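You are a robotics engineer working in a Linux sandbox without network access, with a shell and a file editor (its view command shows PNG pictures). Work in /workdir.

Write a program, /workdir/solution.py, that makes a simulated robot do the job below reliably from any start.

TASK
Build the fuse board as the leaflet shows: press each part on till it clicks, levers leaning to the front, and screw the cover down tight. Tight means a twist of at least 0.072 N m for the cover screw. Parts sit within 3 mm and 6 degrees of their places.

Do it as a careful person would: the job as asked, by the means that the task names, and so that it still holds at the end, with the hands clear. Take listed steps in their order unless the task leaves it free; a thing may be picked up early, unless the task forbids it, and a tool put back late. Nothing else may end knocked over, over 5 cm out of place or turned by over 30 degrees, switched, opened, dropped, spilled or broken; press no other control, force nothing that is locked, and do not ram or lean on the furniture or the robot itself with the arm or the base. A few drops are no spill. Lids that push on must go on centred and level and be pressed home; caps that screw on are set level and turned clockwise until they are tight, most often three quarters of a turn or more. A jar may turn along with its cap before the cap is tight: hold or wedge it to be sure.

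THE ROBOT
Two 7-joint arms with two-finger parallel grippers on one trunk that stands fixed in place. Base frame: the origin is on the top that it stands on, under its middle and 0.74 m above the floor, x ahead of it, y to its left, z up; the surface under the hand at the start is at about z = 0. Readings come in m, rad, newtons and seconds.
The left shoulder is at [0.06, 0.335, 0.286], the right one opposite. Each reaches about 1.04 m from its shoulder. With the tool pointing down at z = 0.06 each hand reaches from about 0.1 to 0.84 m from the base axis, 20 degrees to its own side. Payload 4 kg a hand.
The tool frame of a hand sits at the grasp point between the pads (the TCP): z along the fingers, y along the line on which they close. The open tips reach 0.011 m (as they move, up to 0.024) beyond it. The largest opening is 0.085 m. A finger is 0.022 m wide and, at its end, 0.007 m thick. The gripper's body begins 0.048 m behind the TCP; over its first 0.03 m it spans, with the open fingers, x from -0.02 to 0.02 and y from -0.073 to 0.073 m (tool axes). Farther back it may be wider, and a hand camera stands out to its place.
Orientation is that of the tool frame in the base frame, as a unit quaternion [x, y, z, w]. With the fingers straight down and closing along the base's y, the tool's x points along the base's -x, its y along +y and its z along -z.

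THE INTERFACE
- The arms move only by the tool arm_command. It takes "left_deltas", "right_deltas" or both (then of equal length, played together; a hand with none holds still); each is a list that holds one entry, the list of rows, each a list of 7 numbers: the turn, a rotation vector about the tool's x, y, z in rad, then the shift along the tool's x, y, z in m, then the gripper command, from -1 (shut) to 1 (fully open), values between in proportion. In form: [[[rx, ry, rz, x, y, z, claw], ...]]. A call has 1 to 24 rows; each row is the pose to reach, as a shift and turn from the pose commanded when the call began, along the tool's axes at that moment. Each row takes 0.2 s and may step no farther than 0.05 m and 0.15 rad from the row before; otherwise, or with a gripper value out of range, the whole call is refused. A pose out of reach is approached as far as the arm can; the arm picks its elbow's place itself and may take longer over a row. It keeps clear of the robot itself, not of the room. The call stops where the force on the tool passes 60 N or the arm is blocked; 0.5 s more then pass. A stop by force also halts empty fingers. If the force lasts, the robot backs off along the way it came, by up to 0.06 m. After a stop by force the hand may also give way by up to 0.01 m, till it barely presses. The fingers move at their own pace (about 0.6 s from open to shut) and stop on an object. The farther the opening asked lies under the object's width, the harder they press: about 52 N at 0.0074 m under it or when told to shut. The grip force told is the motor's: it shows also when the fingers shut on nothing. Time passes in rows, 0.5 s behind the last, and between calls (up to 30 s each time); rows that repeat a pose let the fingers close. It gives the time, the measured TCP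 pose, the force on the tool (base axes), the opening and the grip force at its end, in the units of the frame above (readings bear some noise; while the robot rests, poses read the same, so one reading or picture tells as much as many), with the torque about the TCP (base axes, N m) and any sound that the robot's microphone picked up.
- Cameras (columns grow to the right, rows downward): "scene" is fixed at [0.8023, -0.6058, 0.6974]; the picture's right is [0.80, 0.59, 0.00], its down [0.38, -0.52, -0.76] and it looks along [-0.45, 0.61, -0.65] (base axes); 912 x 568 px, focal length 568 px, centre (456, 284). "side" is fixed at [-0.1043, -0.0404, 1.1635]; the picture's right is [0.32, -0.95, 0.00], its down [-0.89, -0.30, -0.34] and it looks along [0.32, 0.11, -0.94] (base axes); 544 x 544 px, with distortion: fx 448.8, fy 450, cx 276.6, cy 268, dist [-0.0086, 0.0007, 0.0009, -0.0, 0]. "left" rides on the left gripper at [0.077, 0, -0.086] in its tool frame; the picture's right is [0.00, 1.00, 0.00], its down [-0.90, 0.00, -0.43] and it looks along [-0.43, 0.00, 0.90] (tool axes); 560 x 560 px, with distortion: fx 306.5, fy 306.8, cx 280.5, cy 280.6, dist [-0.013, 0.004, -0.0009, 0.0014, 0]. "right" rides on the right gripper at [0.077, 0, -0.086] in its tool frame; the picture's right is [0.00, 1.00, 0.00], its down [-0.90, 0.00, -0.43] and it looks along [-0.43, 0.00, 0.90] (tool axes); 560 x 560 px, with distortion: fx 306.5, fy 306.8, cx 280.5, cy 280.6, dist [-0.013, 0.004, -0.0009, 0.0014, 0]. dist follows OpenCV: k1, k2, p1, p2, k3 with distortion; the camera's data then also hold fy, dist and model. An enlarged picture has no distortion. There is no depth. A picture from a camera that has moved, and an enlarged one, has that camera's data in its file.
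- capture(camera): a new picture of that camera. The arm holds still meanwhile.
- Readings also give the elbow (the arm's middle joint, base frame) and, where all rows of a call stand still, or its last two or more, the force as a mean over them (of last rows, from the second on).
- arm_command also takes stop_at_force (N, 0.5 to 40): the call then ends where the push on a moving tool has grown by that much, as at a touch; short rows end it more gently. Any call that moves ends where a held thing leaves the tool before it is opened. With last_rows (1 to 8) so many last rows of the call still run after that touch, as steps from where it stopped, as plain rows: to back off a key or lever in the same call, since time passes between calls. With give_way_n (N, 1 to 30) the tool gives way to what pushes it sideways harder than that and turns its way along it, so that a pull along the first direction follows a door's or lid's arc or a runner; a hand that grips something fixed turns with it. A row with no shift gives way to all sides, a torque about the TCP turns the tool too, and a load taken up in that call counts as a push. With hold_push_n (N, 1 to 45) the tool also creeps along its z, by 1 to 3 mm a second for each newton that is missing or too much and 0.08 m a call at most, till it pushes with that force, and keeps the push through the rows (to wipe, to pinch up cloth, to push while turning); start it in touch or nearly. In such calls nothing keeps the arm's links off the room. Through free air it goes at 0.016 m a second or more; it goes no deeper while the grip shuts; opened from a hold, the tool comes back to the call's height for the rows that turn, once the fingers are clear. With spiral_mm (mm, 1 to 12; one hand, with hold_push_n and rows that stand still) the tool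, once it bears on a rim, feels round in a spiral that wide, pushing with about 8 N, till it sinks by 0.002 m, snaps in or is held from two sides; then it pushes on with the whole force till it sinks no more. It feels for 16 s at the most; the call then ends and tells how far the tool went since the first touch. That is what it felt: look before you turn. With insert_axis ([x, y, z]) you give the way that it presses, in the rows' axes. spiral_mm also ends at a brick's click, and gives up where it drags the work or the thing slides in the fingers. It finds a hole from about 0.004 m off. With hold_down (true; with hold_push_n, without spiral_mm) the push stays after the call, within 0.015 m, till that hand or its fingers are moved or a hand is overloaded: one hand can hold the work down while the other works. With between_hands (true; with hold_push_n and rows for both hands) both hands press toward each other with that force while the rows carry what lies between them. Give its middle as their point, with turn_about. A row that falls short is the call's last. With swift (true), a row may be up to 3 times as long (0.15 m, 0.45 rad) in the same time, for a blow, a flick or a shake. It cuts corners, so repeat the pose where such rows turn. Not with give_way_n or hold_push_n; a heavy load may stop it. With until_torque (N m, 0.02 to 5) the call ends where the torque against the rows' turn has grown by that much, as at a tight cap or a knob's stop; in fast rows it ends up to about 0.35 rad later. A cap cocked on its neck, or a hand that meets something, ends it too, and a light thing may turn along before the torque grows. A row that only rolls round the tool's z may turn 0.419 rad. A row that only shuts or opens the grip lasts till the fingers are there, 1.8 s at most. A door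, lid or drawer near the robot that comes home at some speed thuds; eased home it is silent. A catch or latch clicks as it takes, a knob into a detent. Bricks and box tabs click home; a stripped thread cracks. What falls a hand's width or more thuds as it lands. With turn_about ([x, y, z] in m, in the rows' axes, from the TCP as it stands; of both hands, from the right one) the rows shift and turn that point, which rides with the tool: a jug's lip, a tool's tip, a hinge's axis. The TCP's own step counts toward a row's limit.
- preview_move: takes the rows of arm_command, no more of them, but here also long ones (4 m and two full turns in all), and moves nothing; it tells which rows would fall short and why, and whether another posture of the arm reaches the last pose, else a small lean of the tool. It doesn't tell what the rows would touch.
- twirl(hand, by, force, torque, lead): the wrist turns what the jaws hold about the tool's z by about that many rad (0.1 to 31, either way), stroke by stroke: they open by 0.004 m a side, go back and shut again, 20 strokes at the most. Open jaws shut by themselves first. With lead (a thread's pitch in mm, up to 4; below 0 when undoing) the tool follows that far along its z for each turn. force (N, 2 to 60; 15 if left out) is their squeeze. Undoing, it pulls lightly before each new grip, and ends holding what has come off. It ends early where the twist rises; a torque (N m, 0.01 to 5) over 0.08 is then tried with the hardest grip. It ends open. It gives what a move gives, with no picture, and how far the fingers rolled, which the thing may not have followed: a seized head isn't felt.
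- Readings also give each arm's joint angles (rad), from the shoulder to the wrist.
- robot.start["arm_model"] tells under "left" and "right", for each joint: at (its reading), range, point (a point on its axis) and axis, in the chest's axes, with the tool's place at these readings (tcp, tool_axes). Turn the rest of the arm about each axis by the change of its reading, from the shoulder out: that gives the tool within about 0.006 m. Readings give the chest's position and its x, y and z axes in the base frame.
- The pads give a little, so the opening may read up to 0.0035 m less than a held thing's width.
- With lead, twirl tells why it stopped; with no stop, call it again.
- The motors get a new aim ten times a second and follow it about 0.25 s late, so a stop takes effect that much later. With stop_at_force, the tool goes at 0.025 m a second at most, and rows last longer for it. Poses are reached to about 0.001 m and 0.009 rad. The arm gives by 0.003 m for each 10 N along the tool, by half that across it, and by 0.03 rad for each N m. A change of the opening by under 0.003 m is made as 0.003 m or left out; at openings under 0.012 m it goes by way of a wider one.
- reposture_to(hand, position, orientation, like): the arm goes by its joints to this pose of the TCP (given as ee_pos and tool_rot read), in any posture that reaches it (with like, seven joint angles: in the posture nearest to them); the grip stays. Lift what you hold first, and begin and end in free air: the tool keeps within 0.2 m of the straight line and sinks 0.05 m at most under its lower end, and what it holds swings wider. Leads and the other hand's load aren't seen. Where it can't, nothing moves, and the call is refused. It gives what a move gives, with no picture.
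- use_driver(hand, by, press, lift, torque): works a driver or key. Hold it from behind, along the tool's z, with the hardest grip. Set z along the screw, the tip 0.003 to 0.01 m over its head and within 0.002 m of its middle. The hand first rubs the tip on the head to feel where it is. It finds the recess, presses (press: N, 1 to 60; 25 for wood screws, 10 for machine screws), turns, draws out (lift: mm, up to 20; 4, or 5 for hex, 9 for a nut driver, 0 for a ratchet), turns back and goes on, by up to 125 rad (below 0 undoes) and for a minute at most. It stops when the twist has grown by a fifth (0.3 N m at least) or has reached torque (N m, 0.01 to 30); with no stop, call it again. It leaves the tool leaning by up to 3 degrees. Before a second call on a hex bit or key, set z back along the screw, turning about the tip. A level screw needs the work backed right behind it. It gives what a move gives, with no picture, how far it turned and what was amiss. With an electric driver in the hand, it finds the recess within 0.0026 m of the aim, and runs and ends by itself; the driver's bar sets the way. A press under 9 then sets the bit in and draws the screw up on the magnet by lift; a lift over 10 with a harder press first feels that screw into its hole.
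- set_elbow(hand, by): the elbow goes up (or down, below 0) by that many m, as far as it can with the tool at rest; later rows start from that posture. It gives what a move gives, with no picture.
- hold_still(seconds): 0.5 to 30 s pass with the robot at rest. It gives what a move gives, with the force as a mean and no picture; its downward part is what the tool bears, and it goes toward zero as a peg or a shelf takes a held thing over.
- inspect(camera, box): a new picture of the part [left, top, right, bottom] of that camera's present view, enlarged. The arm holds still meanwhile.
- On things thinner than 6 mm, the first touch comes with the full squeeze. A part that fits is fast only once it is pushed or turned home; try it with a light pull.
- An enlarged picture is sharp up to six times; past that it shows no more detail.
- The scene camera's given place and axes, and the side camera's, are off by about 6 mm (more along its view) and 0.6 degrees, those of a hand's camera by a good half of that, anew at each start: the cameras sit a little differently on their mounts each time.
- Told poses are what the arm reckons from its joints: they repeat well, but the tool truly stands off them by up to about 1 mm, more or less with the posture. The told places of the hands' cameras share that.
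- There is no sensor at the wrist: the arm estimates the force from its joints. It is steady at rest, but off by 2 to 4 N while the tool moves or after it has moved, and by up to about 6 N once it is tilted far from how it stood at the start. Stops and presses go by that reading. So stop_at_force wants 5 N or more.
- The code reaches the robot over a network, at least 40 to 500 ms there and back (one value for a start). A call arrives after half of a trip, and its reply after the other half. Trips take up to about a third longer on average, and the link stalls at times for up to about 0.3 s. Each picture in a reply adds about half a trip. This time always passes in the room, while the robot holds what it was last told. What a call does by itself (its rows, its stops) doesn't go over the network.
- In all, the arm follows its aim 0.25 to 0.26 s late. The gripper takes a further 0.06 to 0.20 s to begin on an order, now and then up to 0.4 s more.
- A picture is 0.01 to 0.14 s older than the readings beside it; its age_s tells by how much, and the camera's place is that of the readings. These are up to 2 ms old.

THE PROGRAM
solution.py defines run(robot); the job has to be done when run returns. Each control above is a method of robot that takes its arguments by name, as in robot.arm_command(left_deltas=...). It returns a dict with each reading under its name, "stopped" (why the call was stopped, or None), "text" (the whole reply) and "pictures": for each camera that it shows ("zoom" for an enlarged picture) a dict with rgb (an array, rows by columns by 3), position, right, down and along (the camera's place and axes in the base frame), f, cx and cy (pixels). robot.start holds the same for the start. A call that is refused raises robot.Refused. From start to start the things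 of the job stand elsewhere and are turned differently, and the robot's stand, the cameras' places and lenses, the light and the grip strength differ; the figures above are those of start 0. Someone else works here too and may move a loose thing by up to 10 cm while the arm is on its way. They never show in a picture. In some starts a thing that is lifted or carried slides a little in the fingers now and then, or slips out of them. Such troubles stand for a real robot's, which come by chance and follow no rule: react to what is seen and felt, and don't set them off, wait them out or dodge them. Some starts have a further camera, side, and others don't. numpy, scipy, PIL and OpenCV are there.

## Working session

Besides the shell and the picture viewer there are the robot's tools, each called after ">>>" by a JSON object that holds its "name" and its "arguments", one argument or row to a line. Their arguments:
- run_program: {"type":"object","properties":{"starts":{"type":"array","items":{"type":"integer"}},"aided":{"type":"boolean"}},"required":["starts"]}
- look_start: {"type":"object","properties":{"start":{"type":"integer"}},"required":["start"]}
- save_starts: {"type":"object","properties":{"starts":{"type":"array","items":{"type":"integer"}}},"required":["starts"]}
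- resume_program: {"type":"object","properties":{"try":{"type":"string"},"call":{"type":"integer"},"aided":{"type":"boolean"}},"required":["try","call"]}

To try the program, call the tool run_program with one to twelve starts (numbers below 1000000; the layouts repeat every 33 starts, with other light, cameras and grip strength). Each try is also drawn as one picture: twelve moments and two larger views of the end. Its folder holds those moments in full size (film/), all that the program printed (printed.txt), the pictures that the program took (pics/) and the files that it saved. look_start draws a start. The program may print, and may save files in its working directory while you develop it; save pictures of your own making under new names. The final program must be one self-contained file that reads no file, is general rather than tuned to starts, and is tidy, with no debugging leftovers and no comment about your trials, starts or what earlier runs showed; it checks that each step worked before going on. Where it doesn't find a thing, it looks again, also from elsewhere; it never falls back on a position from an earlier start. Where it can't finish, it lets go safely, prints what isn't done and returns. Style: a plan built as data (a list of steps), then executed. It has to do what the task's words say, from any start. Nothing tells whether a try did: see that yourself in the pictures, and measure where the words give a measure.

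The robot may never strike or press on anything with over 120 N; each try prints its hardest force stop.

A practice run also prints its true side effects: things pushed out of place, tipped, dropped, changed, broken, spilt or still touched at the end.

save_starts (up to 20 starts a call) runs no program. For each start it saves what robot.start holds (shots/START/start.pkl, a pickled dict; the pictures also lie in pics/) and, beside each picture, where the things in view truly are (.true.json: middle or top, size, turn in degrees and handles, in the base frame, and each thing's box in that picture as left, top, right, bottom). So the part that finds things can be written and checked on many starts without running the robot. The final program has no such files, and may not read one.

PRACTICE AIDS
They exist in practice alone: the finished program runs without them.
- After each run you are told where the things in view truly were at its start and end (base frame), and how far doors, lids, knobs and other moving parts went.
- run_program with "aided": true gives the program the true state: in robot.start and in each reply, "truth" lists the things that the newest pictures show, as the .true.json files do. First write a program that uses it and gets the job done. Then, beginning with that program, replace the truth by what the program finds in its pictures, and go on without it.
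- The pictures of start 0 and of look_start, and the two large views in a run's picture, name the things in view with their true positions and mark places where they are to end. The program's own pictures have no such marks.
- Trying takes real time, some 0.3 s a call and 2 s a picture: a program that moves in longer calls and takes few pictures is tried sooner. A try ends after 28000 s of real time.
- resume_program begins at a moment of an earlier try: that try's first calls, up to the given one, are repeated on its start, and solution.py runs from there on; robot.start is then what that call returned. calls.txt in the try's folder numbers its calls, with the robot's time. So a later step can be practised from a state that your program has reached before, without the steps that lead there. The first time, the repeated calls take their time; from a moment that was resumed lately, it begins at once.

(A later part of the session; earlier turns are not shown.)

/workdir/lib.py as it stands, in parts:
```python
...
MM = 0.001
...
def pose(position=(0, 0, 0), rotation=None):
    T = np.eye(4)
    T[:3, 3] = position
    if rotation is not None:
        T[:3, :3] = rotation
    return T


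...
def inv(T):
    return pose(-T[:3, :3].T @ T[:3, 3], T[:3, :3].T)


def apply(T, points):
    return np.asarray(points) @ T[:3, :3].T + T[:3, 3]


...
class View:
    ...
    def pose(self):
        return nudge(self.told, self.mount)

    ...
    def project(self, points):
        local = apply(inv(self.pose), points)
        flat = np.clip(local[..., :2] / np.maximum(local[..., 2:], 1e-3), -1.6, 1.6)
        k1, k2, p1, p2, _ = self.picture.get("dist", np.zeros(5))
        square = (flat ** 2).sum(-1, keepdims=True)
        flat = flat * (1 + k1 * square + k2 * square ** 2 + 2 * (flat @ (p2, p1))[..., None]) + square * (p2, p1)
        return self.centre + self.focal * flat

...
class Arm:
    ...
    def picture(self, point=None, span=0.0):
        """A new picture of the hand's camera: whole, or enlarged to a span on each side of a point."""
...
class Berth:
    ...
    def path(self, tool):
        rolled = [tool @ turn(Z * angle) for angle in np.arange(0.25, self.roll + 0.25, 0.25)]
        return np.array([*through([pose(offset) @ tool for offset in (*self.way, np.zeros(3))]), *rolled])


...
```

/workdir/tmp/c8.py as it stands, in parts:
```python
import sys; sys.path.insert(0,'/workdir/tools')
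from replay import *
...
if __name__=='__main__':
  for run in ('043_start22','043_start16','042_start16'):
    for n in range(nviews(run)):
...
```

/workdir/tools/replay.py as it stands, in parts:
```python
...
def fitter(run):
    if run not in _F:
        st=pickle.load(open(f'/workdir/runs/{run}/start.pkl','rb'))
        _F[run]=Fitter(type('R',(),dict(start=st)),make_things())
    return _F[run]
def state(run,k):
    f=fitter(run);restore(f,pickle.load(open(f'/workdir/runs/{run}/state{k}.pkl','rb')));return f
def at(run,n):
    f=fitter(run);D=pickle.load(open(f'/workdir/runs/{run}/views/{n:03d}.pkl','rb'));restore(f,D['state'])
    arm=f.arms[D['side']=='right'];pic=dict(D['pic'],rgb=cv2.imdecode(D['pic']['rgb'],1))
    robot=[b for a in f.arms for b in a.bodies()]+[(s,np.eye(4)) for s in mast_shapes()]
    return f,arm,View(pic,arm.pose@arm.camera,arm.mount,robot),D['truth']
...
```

View /workdir/tmp/o.png

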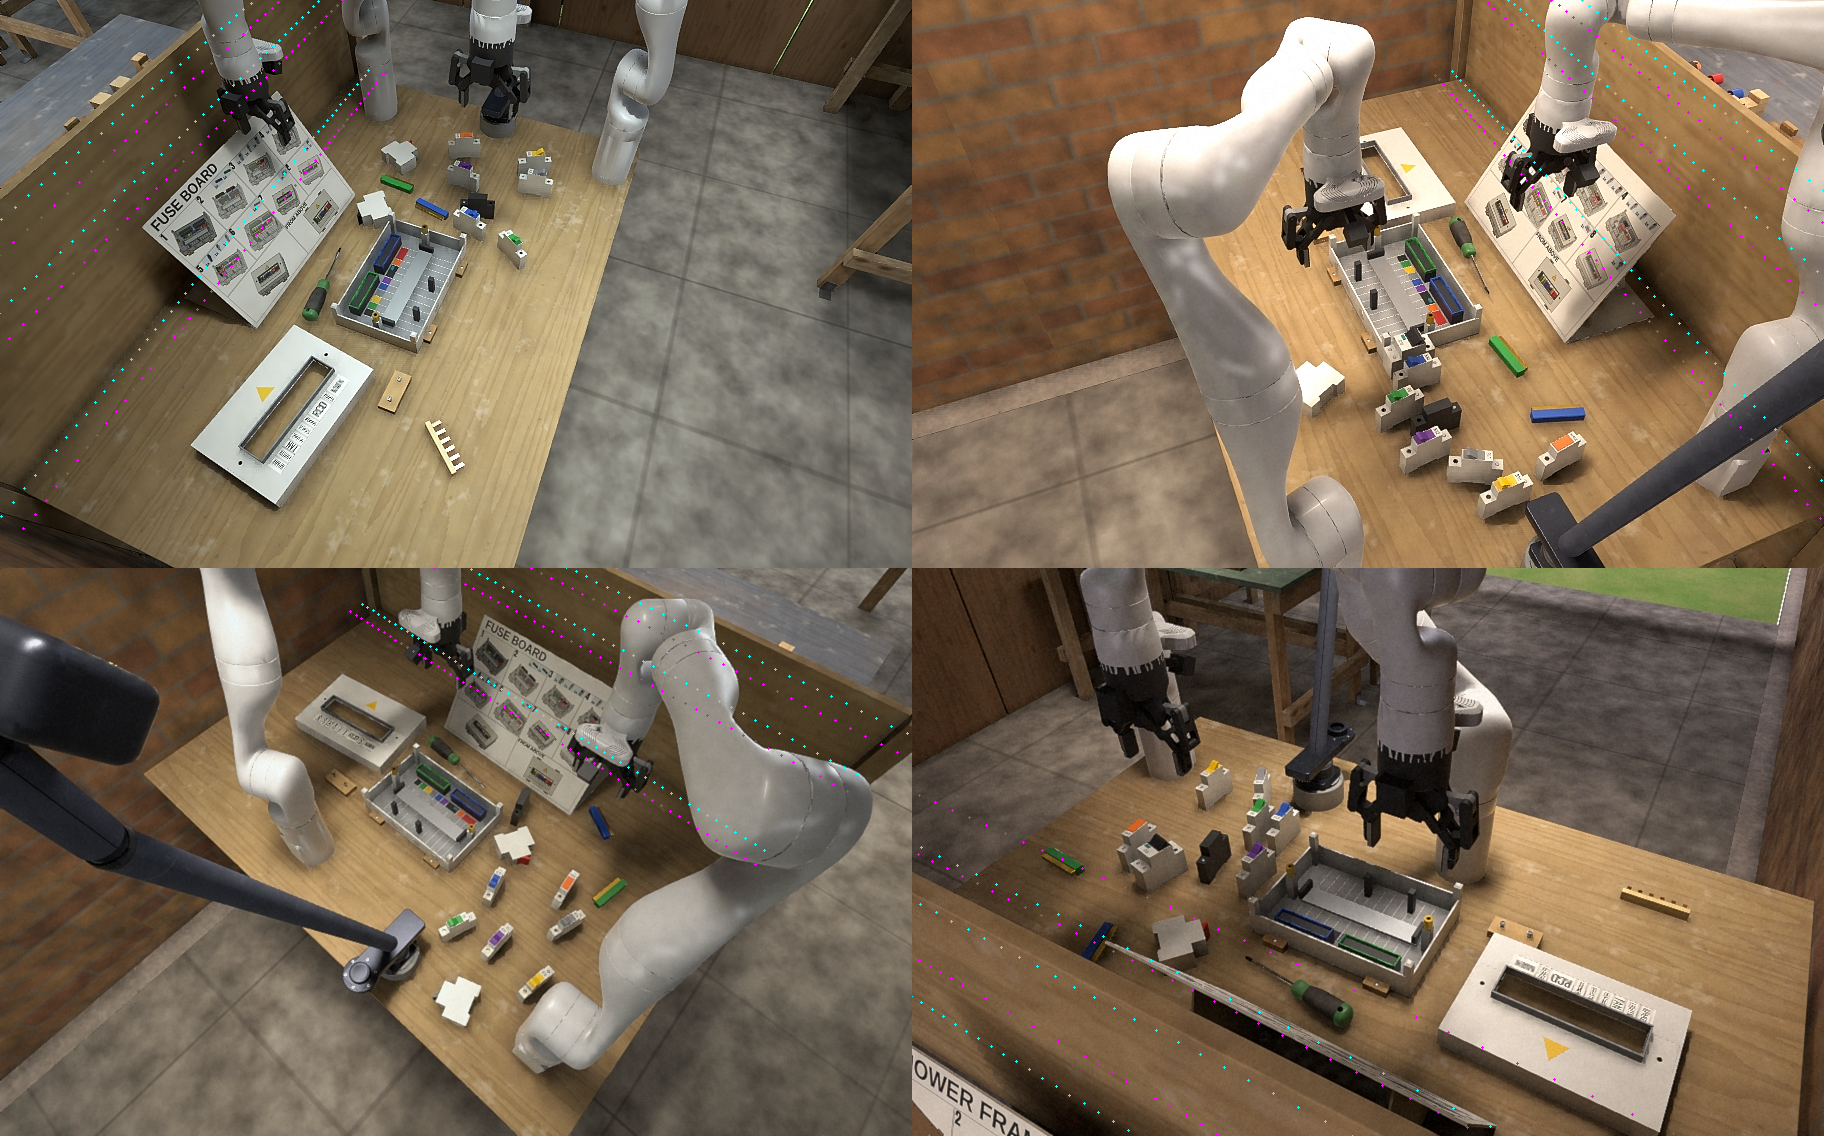

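```bash
cd /workdir && cat > tmp/c9.py <<'E'
import sys; sys.path.insert(0,'/workdir/tools')
from replay import *
ims=[]
for run,ns in (('043_start22',(1,2,7)),('043_start16',(1,2,7))):
  B=state(run,1).box.pose.copy(); M=[a.mount.copy() for a in fitter(run).arms]
  for n in ns:
    f,a,v,T=at(run,n); a.mount[:]=M[f.arms.index(a)]; im=v.picture['rgb'][:,:,::-1].copy()
    for y,z,col in ((445,0,(255,255,255)),(445,400,(255,0,255)),(445,430,(255,255,0))):
        P=apply(B,np.array([[x,y,z] for x in range(-700,700,8)])*MM); P=P[apply(inv(v.pose),P)[:,2]>0.03]
        for u in v.project(P):
            if abs(u).max()<2000: cv2.circle(im,tuple(u.astype(int)),1,col,-1)
    cv2.putText(im,str((v.pose[:3,3]*1000).round()),(5,20),0,.6,(0,255,0),2); ims.append(im)
cv2.imwrite('tmp/o.png',np.vstack([np.hstack(ims[:3]),np.hstack(ims[3:])]))
E
python tmp/c9.py
```

```text
(no output)
```

View /workdir/tmp/o.png

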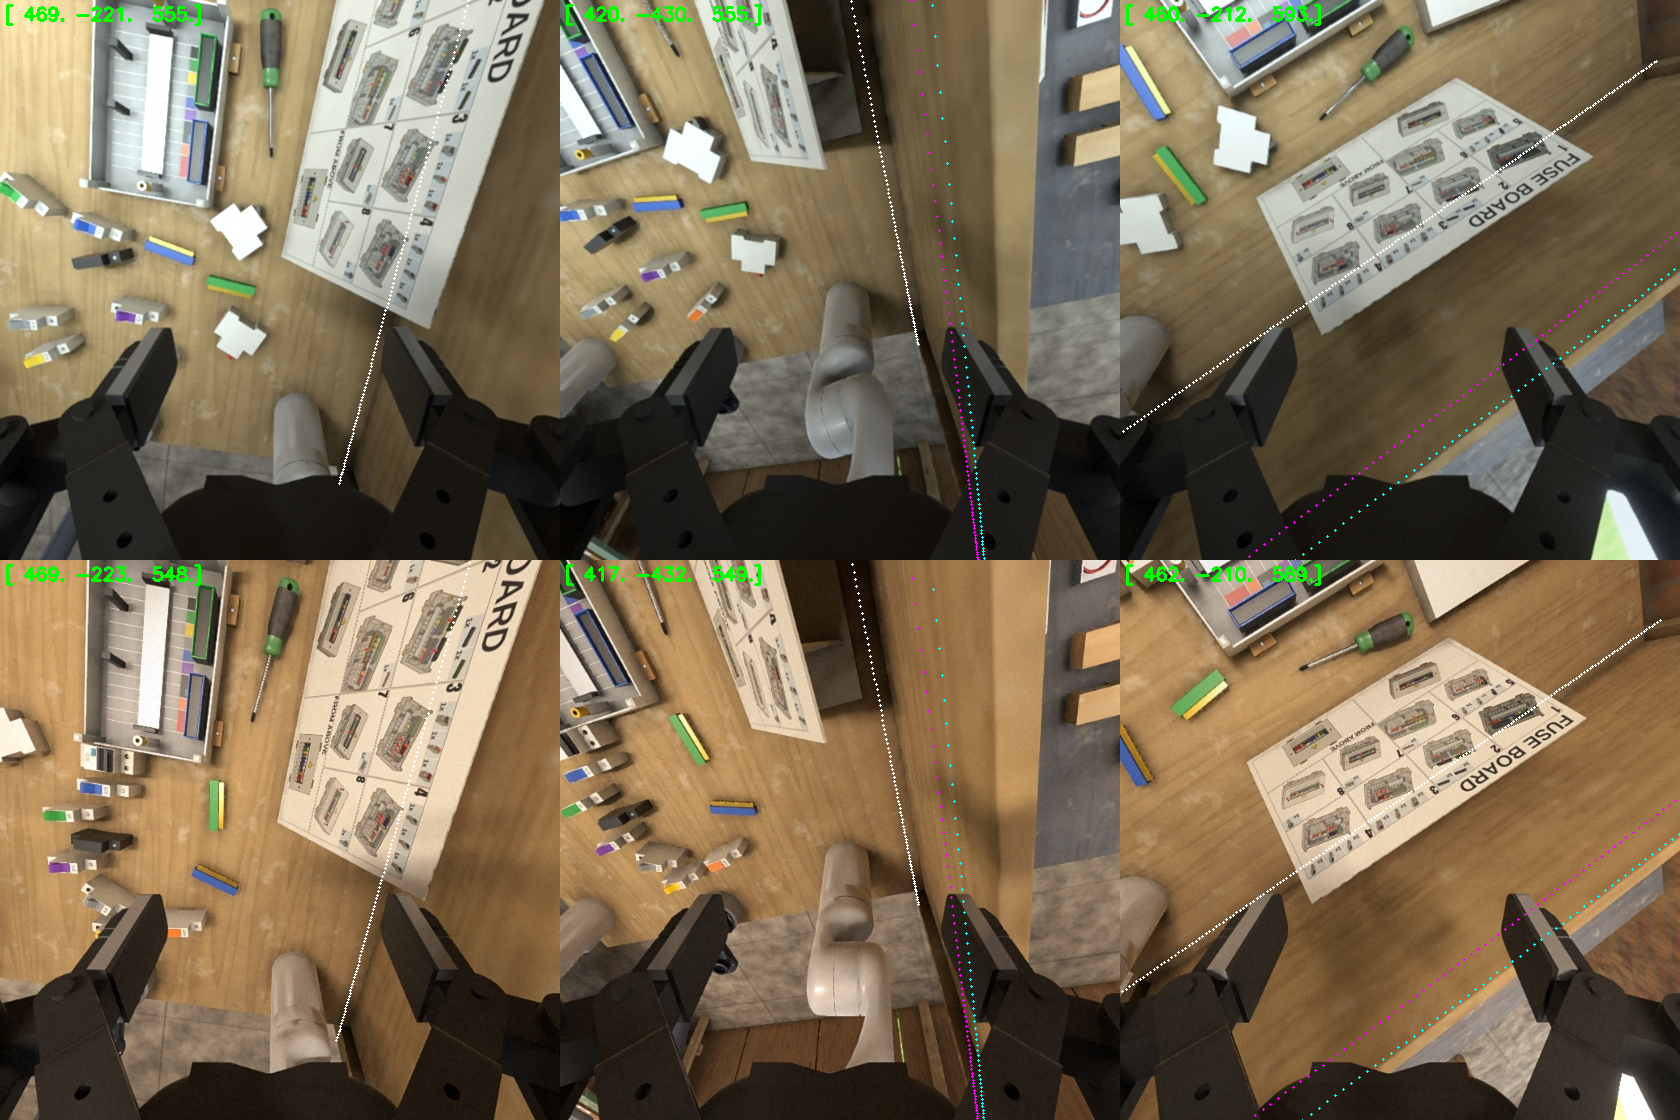

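```bash
cd /workdir && wc -l src/*.py && cat src/a_geometry.py src/b_chain.py
```

```text
   207 src/a_geometry.py
   112 src/b_chain.py
   108 src/c_shapes.py
    43 src/c_shapes_robot.py
   154 src/d_vision.py
   154 src/d_vision_search.py
   106 src/e_things.py
   154 src/f_arm.py
   336 src/g_planner.py
    90 src/h_pilot.py
   210 src/i_scout.py
   206 src/j_hands.py
   271 src/k_fitter.py
    58 src/z_plan.py
  2209 total
import itertools
import math
from contextlib import suppress
from dataclasses import dataclass, field, replace
from functools import cache, cached_property, partial

import cv2
import numpy as np
from scipy.optimize import least_squares
from scipy.spatial import ConvexHull
from scipy.spatial.transform import Rotation

MM = 0.001
DEG = math.pi / 180
X, Y, Z = np.eye(3)


# ---------------------------------------------------------------- poses (4 x 4 matrices)

def unit(v):
    v = np.asarray(v, float)
    return v / (np.linalg.norm(v, axis=-1, keepdims=True) + 1e-12)


def pose(position=(0, 0, 0), rotation=None):
    T = np.eye(4)
    T[:3, 3] = position
    if rotation is not None:
        T[:3, :3] = rotation
    return T


def shift(x=0.0, y=0.0, z=0.0):
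    return pose((x, y, z))


def turn(rotvec):
    return pose(rotation=cv2.Rodrigues(np.asarray(rotvec, float))[0])


def inv(T):
    return pose(-T[:3, :3].T @ T[:3, 3], T[:3, :3].T)


def apply(T, points):
    return np.asarray(points) @ T[:3, :3].T + T[:3, 3]


def rotvec(T):
    return Rotation.from_matrix(T[:3, :3]).as_rotvec()


def nudge(T, step):
    """T shifted by step[:3] and turned by step[3:], along its own axes."""
    return T @ pose(step[:3]) @ turn(step[3:])


def gap(A, B):
    """The distance and the angle between two poses."""
    D = inv(A) @ B
    return np.linalg.norm(D[:3, 3]), np.linalg.norm(rotvec(D))


def between(A, B, share):
    return pose(A[:3, 3] + share * (B[:3, 3] - A[:3, 3]), (A @ turn(share * rotvec(inv(A) @ B)))[:3, :3])


def line(A, B, step, twist=0.1):
    """Evenly spaced poses from A to B, without A."""
    count = max(1, math.ceil(max(np.divide(gap(A, B), (step, twist))) - 1e-6))
    return np.array([between(A, B, (i + 1) / count) for i in range(count)])


def raised(T, height):
    return shift(z=height) @ T


def yaw_of(T):
    return math.atan2(T[1, 0], T[0, 0])


def grid(*axes):
    return np.stack(np.meshgrid(*axes, indexing="ij"), -1).reshape(-1, len(axes))


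# ---------------------------------------------------------------- shapes made of convex solids

def block(colour, xs, ys, zs):
    return colour, grid(xs, ys, zs) * MM


def hull(colour, *solids):
    return colour, np.vstack([points for _, points in solids])


def prism(colour, xs, profile):
    return colour, np.array([(x, y, z) for x in xs for y, z in profile]) * MM


def rod(colour, x, y, radii, zs, sides=16):
    """A round solid about z with one radius, or with one for each height."""
    angles = (np.arange(sides) + 0.5) * 2 * math.pi / sides
    rings = zip(np.broadcast_to(radii, len(zs)), zs)
    return colour, np.array([(x + r * math.cos(a), y + r * math.sin(a), z) for r, z in rings for a in angles]) * MM


def both(half, middle=0.0):
    return middle - half, middle + half


class Shape:
    """A rigid thing as coloured convex solids: it can be hit with rays, sampled and kept clear of."""

    def __init__(self, solids):
        self.vertices = np.vstack([points for _, points in solids])
        planes, owners, edges, base = [], [], [], 0
        for index, (_, points) in enumerate(solids):
            shell = ConvexHull(points)
            _, first, face = np.unique(np.round(shell.equations, 5) + 0.0, axis=0, return_index=True, return_inverse=True)
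            planes.append(shell.equations[first])
            owners += [index] * len(first)
            for a, (corners, neighbours) in enumerate(zip(shell.simplices, shell.neighbors)):
                edges += [np.delete(corners, k) + base for k, b in enumerate(neighbours) if face[a] < face[b]]
            base += len(points)
        self.planes, self.edges = np.vstack(planes), np.array(edges)
        self.owner = np.array(owners)
        self.starts = np.searchsorted(self.owner, np.arange(len(solids)))
        self.colours = np.array([solids[i][0] for i in owners] + ["none"])
        self.low, self.high = self.vertices.min(0), self.vertices.max(0)
        self.middle = (self.low + self.high) / 2
        self.radius = np.linalg.norm(self.vertices - self.middle, axis=1).max()

    def distance(self, points):
        """A lower bound for how far each point is from the shape; below zero inside it."""
        heights = points.astype(np.float32) @ self.planes[:, :3].T.astype(np.float32) + self.planes[:, 3].astype(np.float32)
        return np.maximum.reduceat(heights, self.starts, axis=1).min(1)

    def beyond(self, points):
        """How far each point lies outside the shape's bounding box."""
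        return (np.abs(points - self.middle) - (self.high - self.low) / 2).max(-1)

    @cached_property
    def envelope(self):
        """The shape with its hollows filled."""
        return Shape([("", self.vertices[ConvexHull(self.vertices).vertices])])

    @cached_property
    def skin(self):
        """The corners, and points along the edges."""
        a, b = self.vertices[self.edges].transpose(1, 0, 2)
        counts = np.sqrt(np.linalg.norm(b - a, axis=1) / MM).astype(int)
        inner = [np.linspace(p, q, count + 1)[1:-1] for p, q, count in zip(a, b, counts) if count > 1]
        return np.vstack([self.vertices, *inner])

    def clearance(self, poses, bodies, limit):
        """For each of the shape's poses, how far it is from the nearest of the bodies; limit where that is farther."""
        gaps = np.full(len(poses), limit)
        for other, T in bodies:
            local = np.linalg.inv(T) @ poses
            near = np.flatnonzero(other.beyond(local[:, :3, :3] @ self.middle + local[:, :3, 3]) < self.radius + limit)
            if len(near):
                R, p = local[near, :3, :3], local[near, None, :3, 3]
                for shape, points in ((other, self.skin @ R.transpose(0, 2, 1) + p), (self, (other.vertices - p) @ R)):
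                    if (close := shape.beyond(points) < limit).any():
                        np.minimum.at(gaps, near[close.nonzero()[0]], shape.distance(points[close]))
        return gaps

    def lowest(self, poses):
        """The height of the shape's lowest point at each of the poses."""
        return (poses[..., 2, :3] @ self.vertices.T).min(-1) + poses[..., 2, 3]

    def cast(self, eye, targets):
        """First hits of the rays from eye through targets: depth (1 at the target) and face (-1 for a miss)."""
        depths, faces = np.full(len(targets), np.inf), np.full(len(targets), -1)
        near = np.linalg.norm(np.cross(unit(targets - eye), self.middle - eye), axis=1) < self.radius
        if near.any():
            rate = ((targets[near] - eye) @ self.planes[:, :3].T).astype(np.float32)
            rate[np.abs(rate) < 1e-9] = 1e-9
            t = -(self.planes[:, :3] @ eye + self.planes[:, 3]).astype(np.float32) / rate
            entries = np.where(rate < 0, t, -np.inf)
            enter = np.maximum.reduceat(entries, self.starts, axis=1)
            leave = np.minimum.reduceat(np.where(rate > 0, t, np.inf), self.starts, axis=1)
            enter[(enter > leave) | (enter < 0)] = np.inf
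            depths[near] = enter.min(1)
            faces[near] = np.where(self.owner == enter.argmin(1)[:, None], entries, -np.inf).argmax(1)
        return depths, np.where(np.isfinite(depths), faces, -1)

    def edge_points(self, spacing):
        """Points along all edges, and the direction of the edge at each."""
        a, b = self.vertices[self.edges].transpose(1, 0, 2)
        length = np.linalg.norm(b - a, axis=1)
        count = np.where(length < 0.8 * MM, 0, np.ceil(length / spacing)).astype(int)
        edge = np.repeat(np.arange(len(count)), count)
        share = (np.arange(len(edge)) - np.repeat(np.cumsum(count) - count, count) + 0.5) / count[edge]
        return a[edge] + share[:, None] * (b - a)[edge], unit(b - a)[edge], (length / np.maximum(count, 1))[edge] / spacing

    def outline(self, eye, spacing):
        """The edge points that show from eye, their directions, and how much of an edge each one stands for."""
        points, along, weight = self.edge_points(spacing)
        reach = np.linalg.norm(points - eye, axis=1)
        aside = unit(np.cross(points - eye, along)) * 0.1 * MM
        (near, one), (far, two) = self.cast(eye, points + aside), self.cast(eye, points - aside)
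        seen = ((1 - np.maximum(near, far)) * reach < 0.5 * MM) & ((np.minimum(near, far) - 1) * reach < 3 * MM)
        bend = np.einsum("ij,ij->i", self.planes[one, :3], self.planes[two, :3])
        step = np.abs(np.minimum(near, 9) - np.minimum(far, 9)) * reach > 3 * MM
        seen &= step | (bend < 0.7) | (self.colours[one] != self.colours[two])
        return points[seen], along[seen], weight[seen]


# ---------------------------------------------------------------- kinematics of one arm

SWIVELS = np.array([0, 20, -20, 40, -40, 60, -60, 80, -80]) * DEG
LIMIT_MARGIN = 0.06


def spin(axis, angles):
    """Rotation matrices about one axis, for an array of angles."""
    K = np.cross(np.eye(3), axis)
    angles = np.asarray(angles)[..., None, None]
    return np.eye(3) + np.sin(angles) * K + (1 - np.cos(angles)) * K @ K


def wrap(angles):
    return (angles + math.pi) % (2 * math.pi) - math.pi


def ball_joint(R):
    """The angles about z, y and z that make up R."""
    return np.stack([np.arctan2(R[..., 1, 2], R[..., 0, 2]), np.arccos(np.clip(R[..., 2, 2], -1, 1)),
                     np.arctan2(R[..., 2, 1], -R[..., 2, 0])], -1)


class Chain:
    """The joints of an arm, re-based on the upright posture in which all of them read zero."""

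    def __init__(self, model, chest):
        self.limits = np.array(model["range"])
        self.points, self.axes = apply(chest, model["point"]), unit(model["axis"]) @ chest[:3, :3].T
        self.tip = chest @ pose(model["tcp"], Rotation.from_matrix(np.array(model["tool_axes"]).T).as_matrix())
        upright = self.links(-np.array(model["at"]))
        self.points = np.array([apply(T, p) for T, p in zip(upright, self.points)])
        self.axes = np.array([T[:3, :3] @ a for T, a in zip(upright, self.axes)])
        self.tip = upright[6] @ self.tip
        self.signs = np.sign(self.axes[np.arange(7), [2, 1, 2, 1, 2, 1, 2]])
        self.shoulder = np.array([*self.points[0, :2], self.points[1, 2]])
        self.upper, self.fore, self.hand = np.diff([*self.points[[1, 3, 5], 2], self.tip[2, 3]])

    def links(self, q):
        """How each link is displaced from the upright posture."""
        T = np.tile(np.eye(4), (*q.shape, 1, 1))
        for i, (point, axis) in enumerate(zip(self.points, self.axes)):
            R = spin(axis, q[..., i])
            T[..., i, :3, :3], T[..., i, :3, 3] = R, point - R @ point
            if i:
                T[..., i, :, :] = T[..., i - 1, :, :] @ T[..., i, :, :]
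        return T

    def tool(self, q):
        return self.links(q)[..., 6, :, :] @ self.tip

    def step(self, q, goal):
        """The least joint motion that takes the tool to a nearby goal."""
        links = self.links(q)
        T = links[..., 6, :, :] @ self.tip
        axes = np.einsum("...ijk,ik->...ij", links[..., :3, :3], self.axes)
        points = np.einsum("...ijk,ik->...ij", links[..., :3, :3], self.points) + links[..., :3, 3]
        J = np.concatenate([np.cross(axes, T[..., None, :3, 3] - points), axes], -1)
        error = np.concatenate([goal[..., :3, 3] - T[..., :3, 3],
                                np.cross(T[..., :3, :3], goal[..., :3, :3], axis=-2).sum(-1) / 2], -1)
        return q + (J @ np.linalg.solve(np.swapaxes(J, -1, -2) @ J + 1e-5 * np.eye(6), error[..., None]))[..., 0]

    def room(self, q):
        """How far the joint nearest to its end is from it."""
        return np.minimum(q - self.limits[:, 0], self.limits[:, 1] - q).min(-1)

    def follow(self, q, poses):
        """The postures that the arm takes along a dense list of poses, or None where it can't follow."""
        postures = []
        for T in poses:
            ahead = self.step(self.step(q, T), T)
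            if np.abs(ahead - q).max() > 0.45 or self.room(ahead) < min(LIMIT_MARGIN, self.room(q) - 1e-3):
                return None
            postures.append(q := ahead)
        postures = np.array(postures)
        return postures if np.abs(self.tool(postures) - poses).max() < 2e-3 else None

    def postures(self, goals):
        """For each goal, postures with the elbow swung to several sides, and how awkward each one is."""
        R = goals[:, None, :3, :3] @ self.tip[:3, :3].T
        reach = goals[:, None, :3, 3] - self.hand * goals[:, None, :3, 2] - self.shoulder
        length = np.linalg.norm(reach, axis=-1, keepdims=True)
        ahead = reach / length
        side = unit(np.cross(Z, ahead))
        out = np.cos(SWIVELS)[:, None] * np.cross(ahead, side) + np.sin(SWIVELS)[:, None] * side
        rise = np.clip((self.upper ** 2 + length ** 2 - self.fore ** 2) / (2 * self.upper * length), -1, 1)
        upper = rise * ahead + np.sqrt(1 - rise ** 2) * out
        hinge = np.cross(out, ahead)
        frame = np.stack([np.cross(hinge, upper), hinge, upper], -1)
        bend = np.arccos(np.clip((length ** 2 - self.upper ** 2 - self.fore ** 2) / (2 * self.upper * self.fore), -1, 1))
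        wrist = np.swapaxes(frame @ spin(Y, bend[..., 0]), -1, -2) @ R
        q = np.concatenate([ball_joint(frame), np.broadcast_to(bend, (*frame.shape[:2], 1)), ball_joint(wrist)], -1)
        for joint in (1, 5):
            flipped = q.copy()
            flipped[..., joint] *= -1
            flipped[..., [joint - 1, joint + 1]] += math.pi
            q = np.concatenate([q, flipped], 1)
        q = wrap(q * self.signs)
        return q, np.where((self.room(q) > 2 * LIMIT_MARGIN) & (bend[..., 0] > 0.3), self.strain(q), np.inf)

    def strain(self, q):
        """A cost for joints near their ends, for a twisted upper arm or forearm, and for a long or sideways reach."""
        room = np.minimum(q - self.limits[:, 0], self.limits[:, 1] - q)
        return (4 * (np.clip(0.5 - room, 0, None) ** 2).sum(-1) + 0.4 * q[..., 2] ** 2 + 0.15 * q[..., 4] ** 2
                + 2 * np.clip(1 - q[..., 3], 0, None) ** 2 + np.clip(np.abs(q[..., 0]) - 0.9, 0, None) ** 2)

    def settle(self, q, goal):
        for _ in range(4):
            q = self.step(q, goal)
        return q
```

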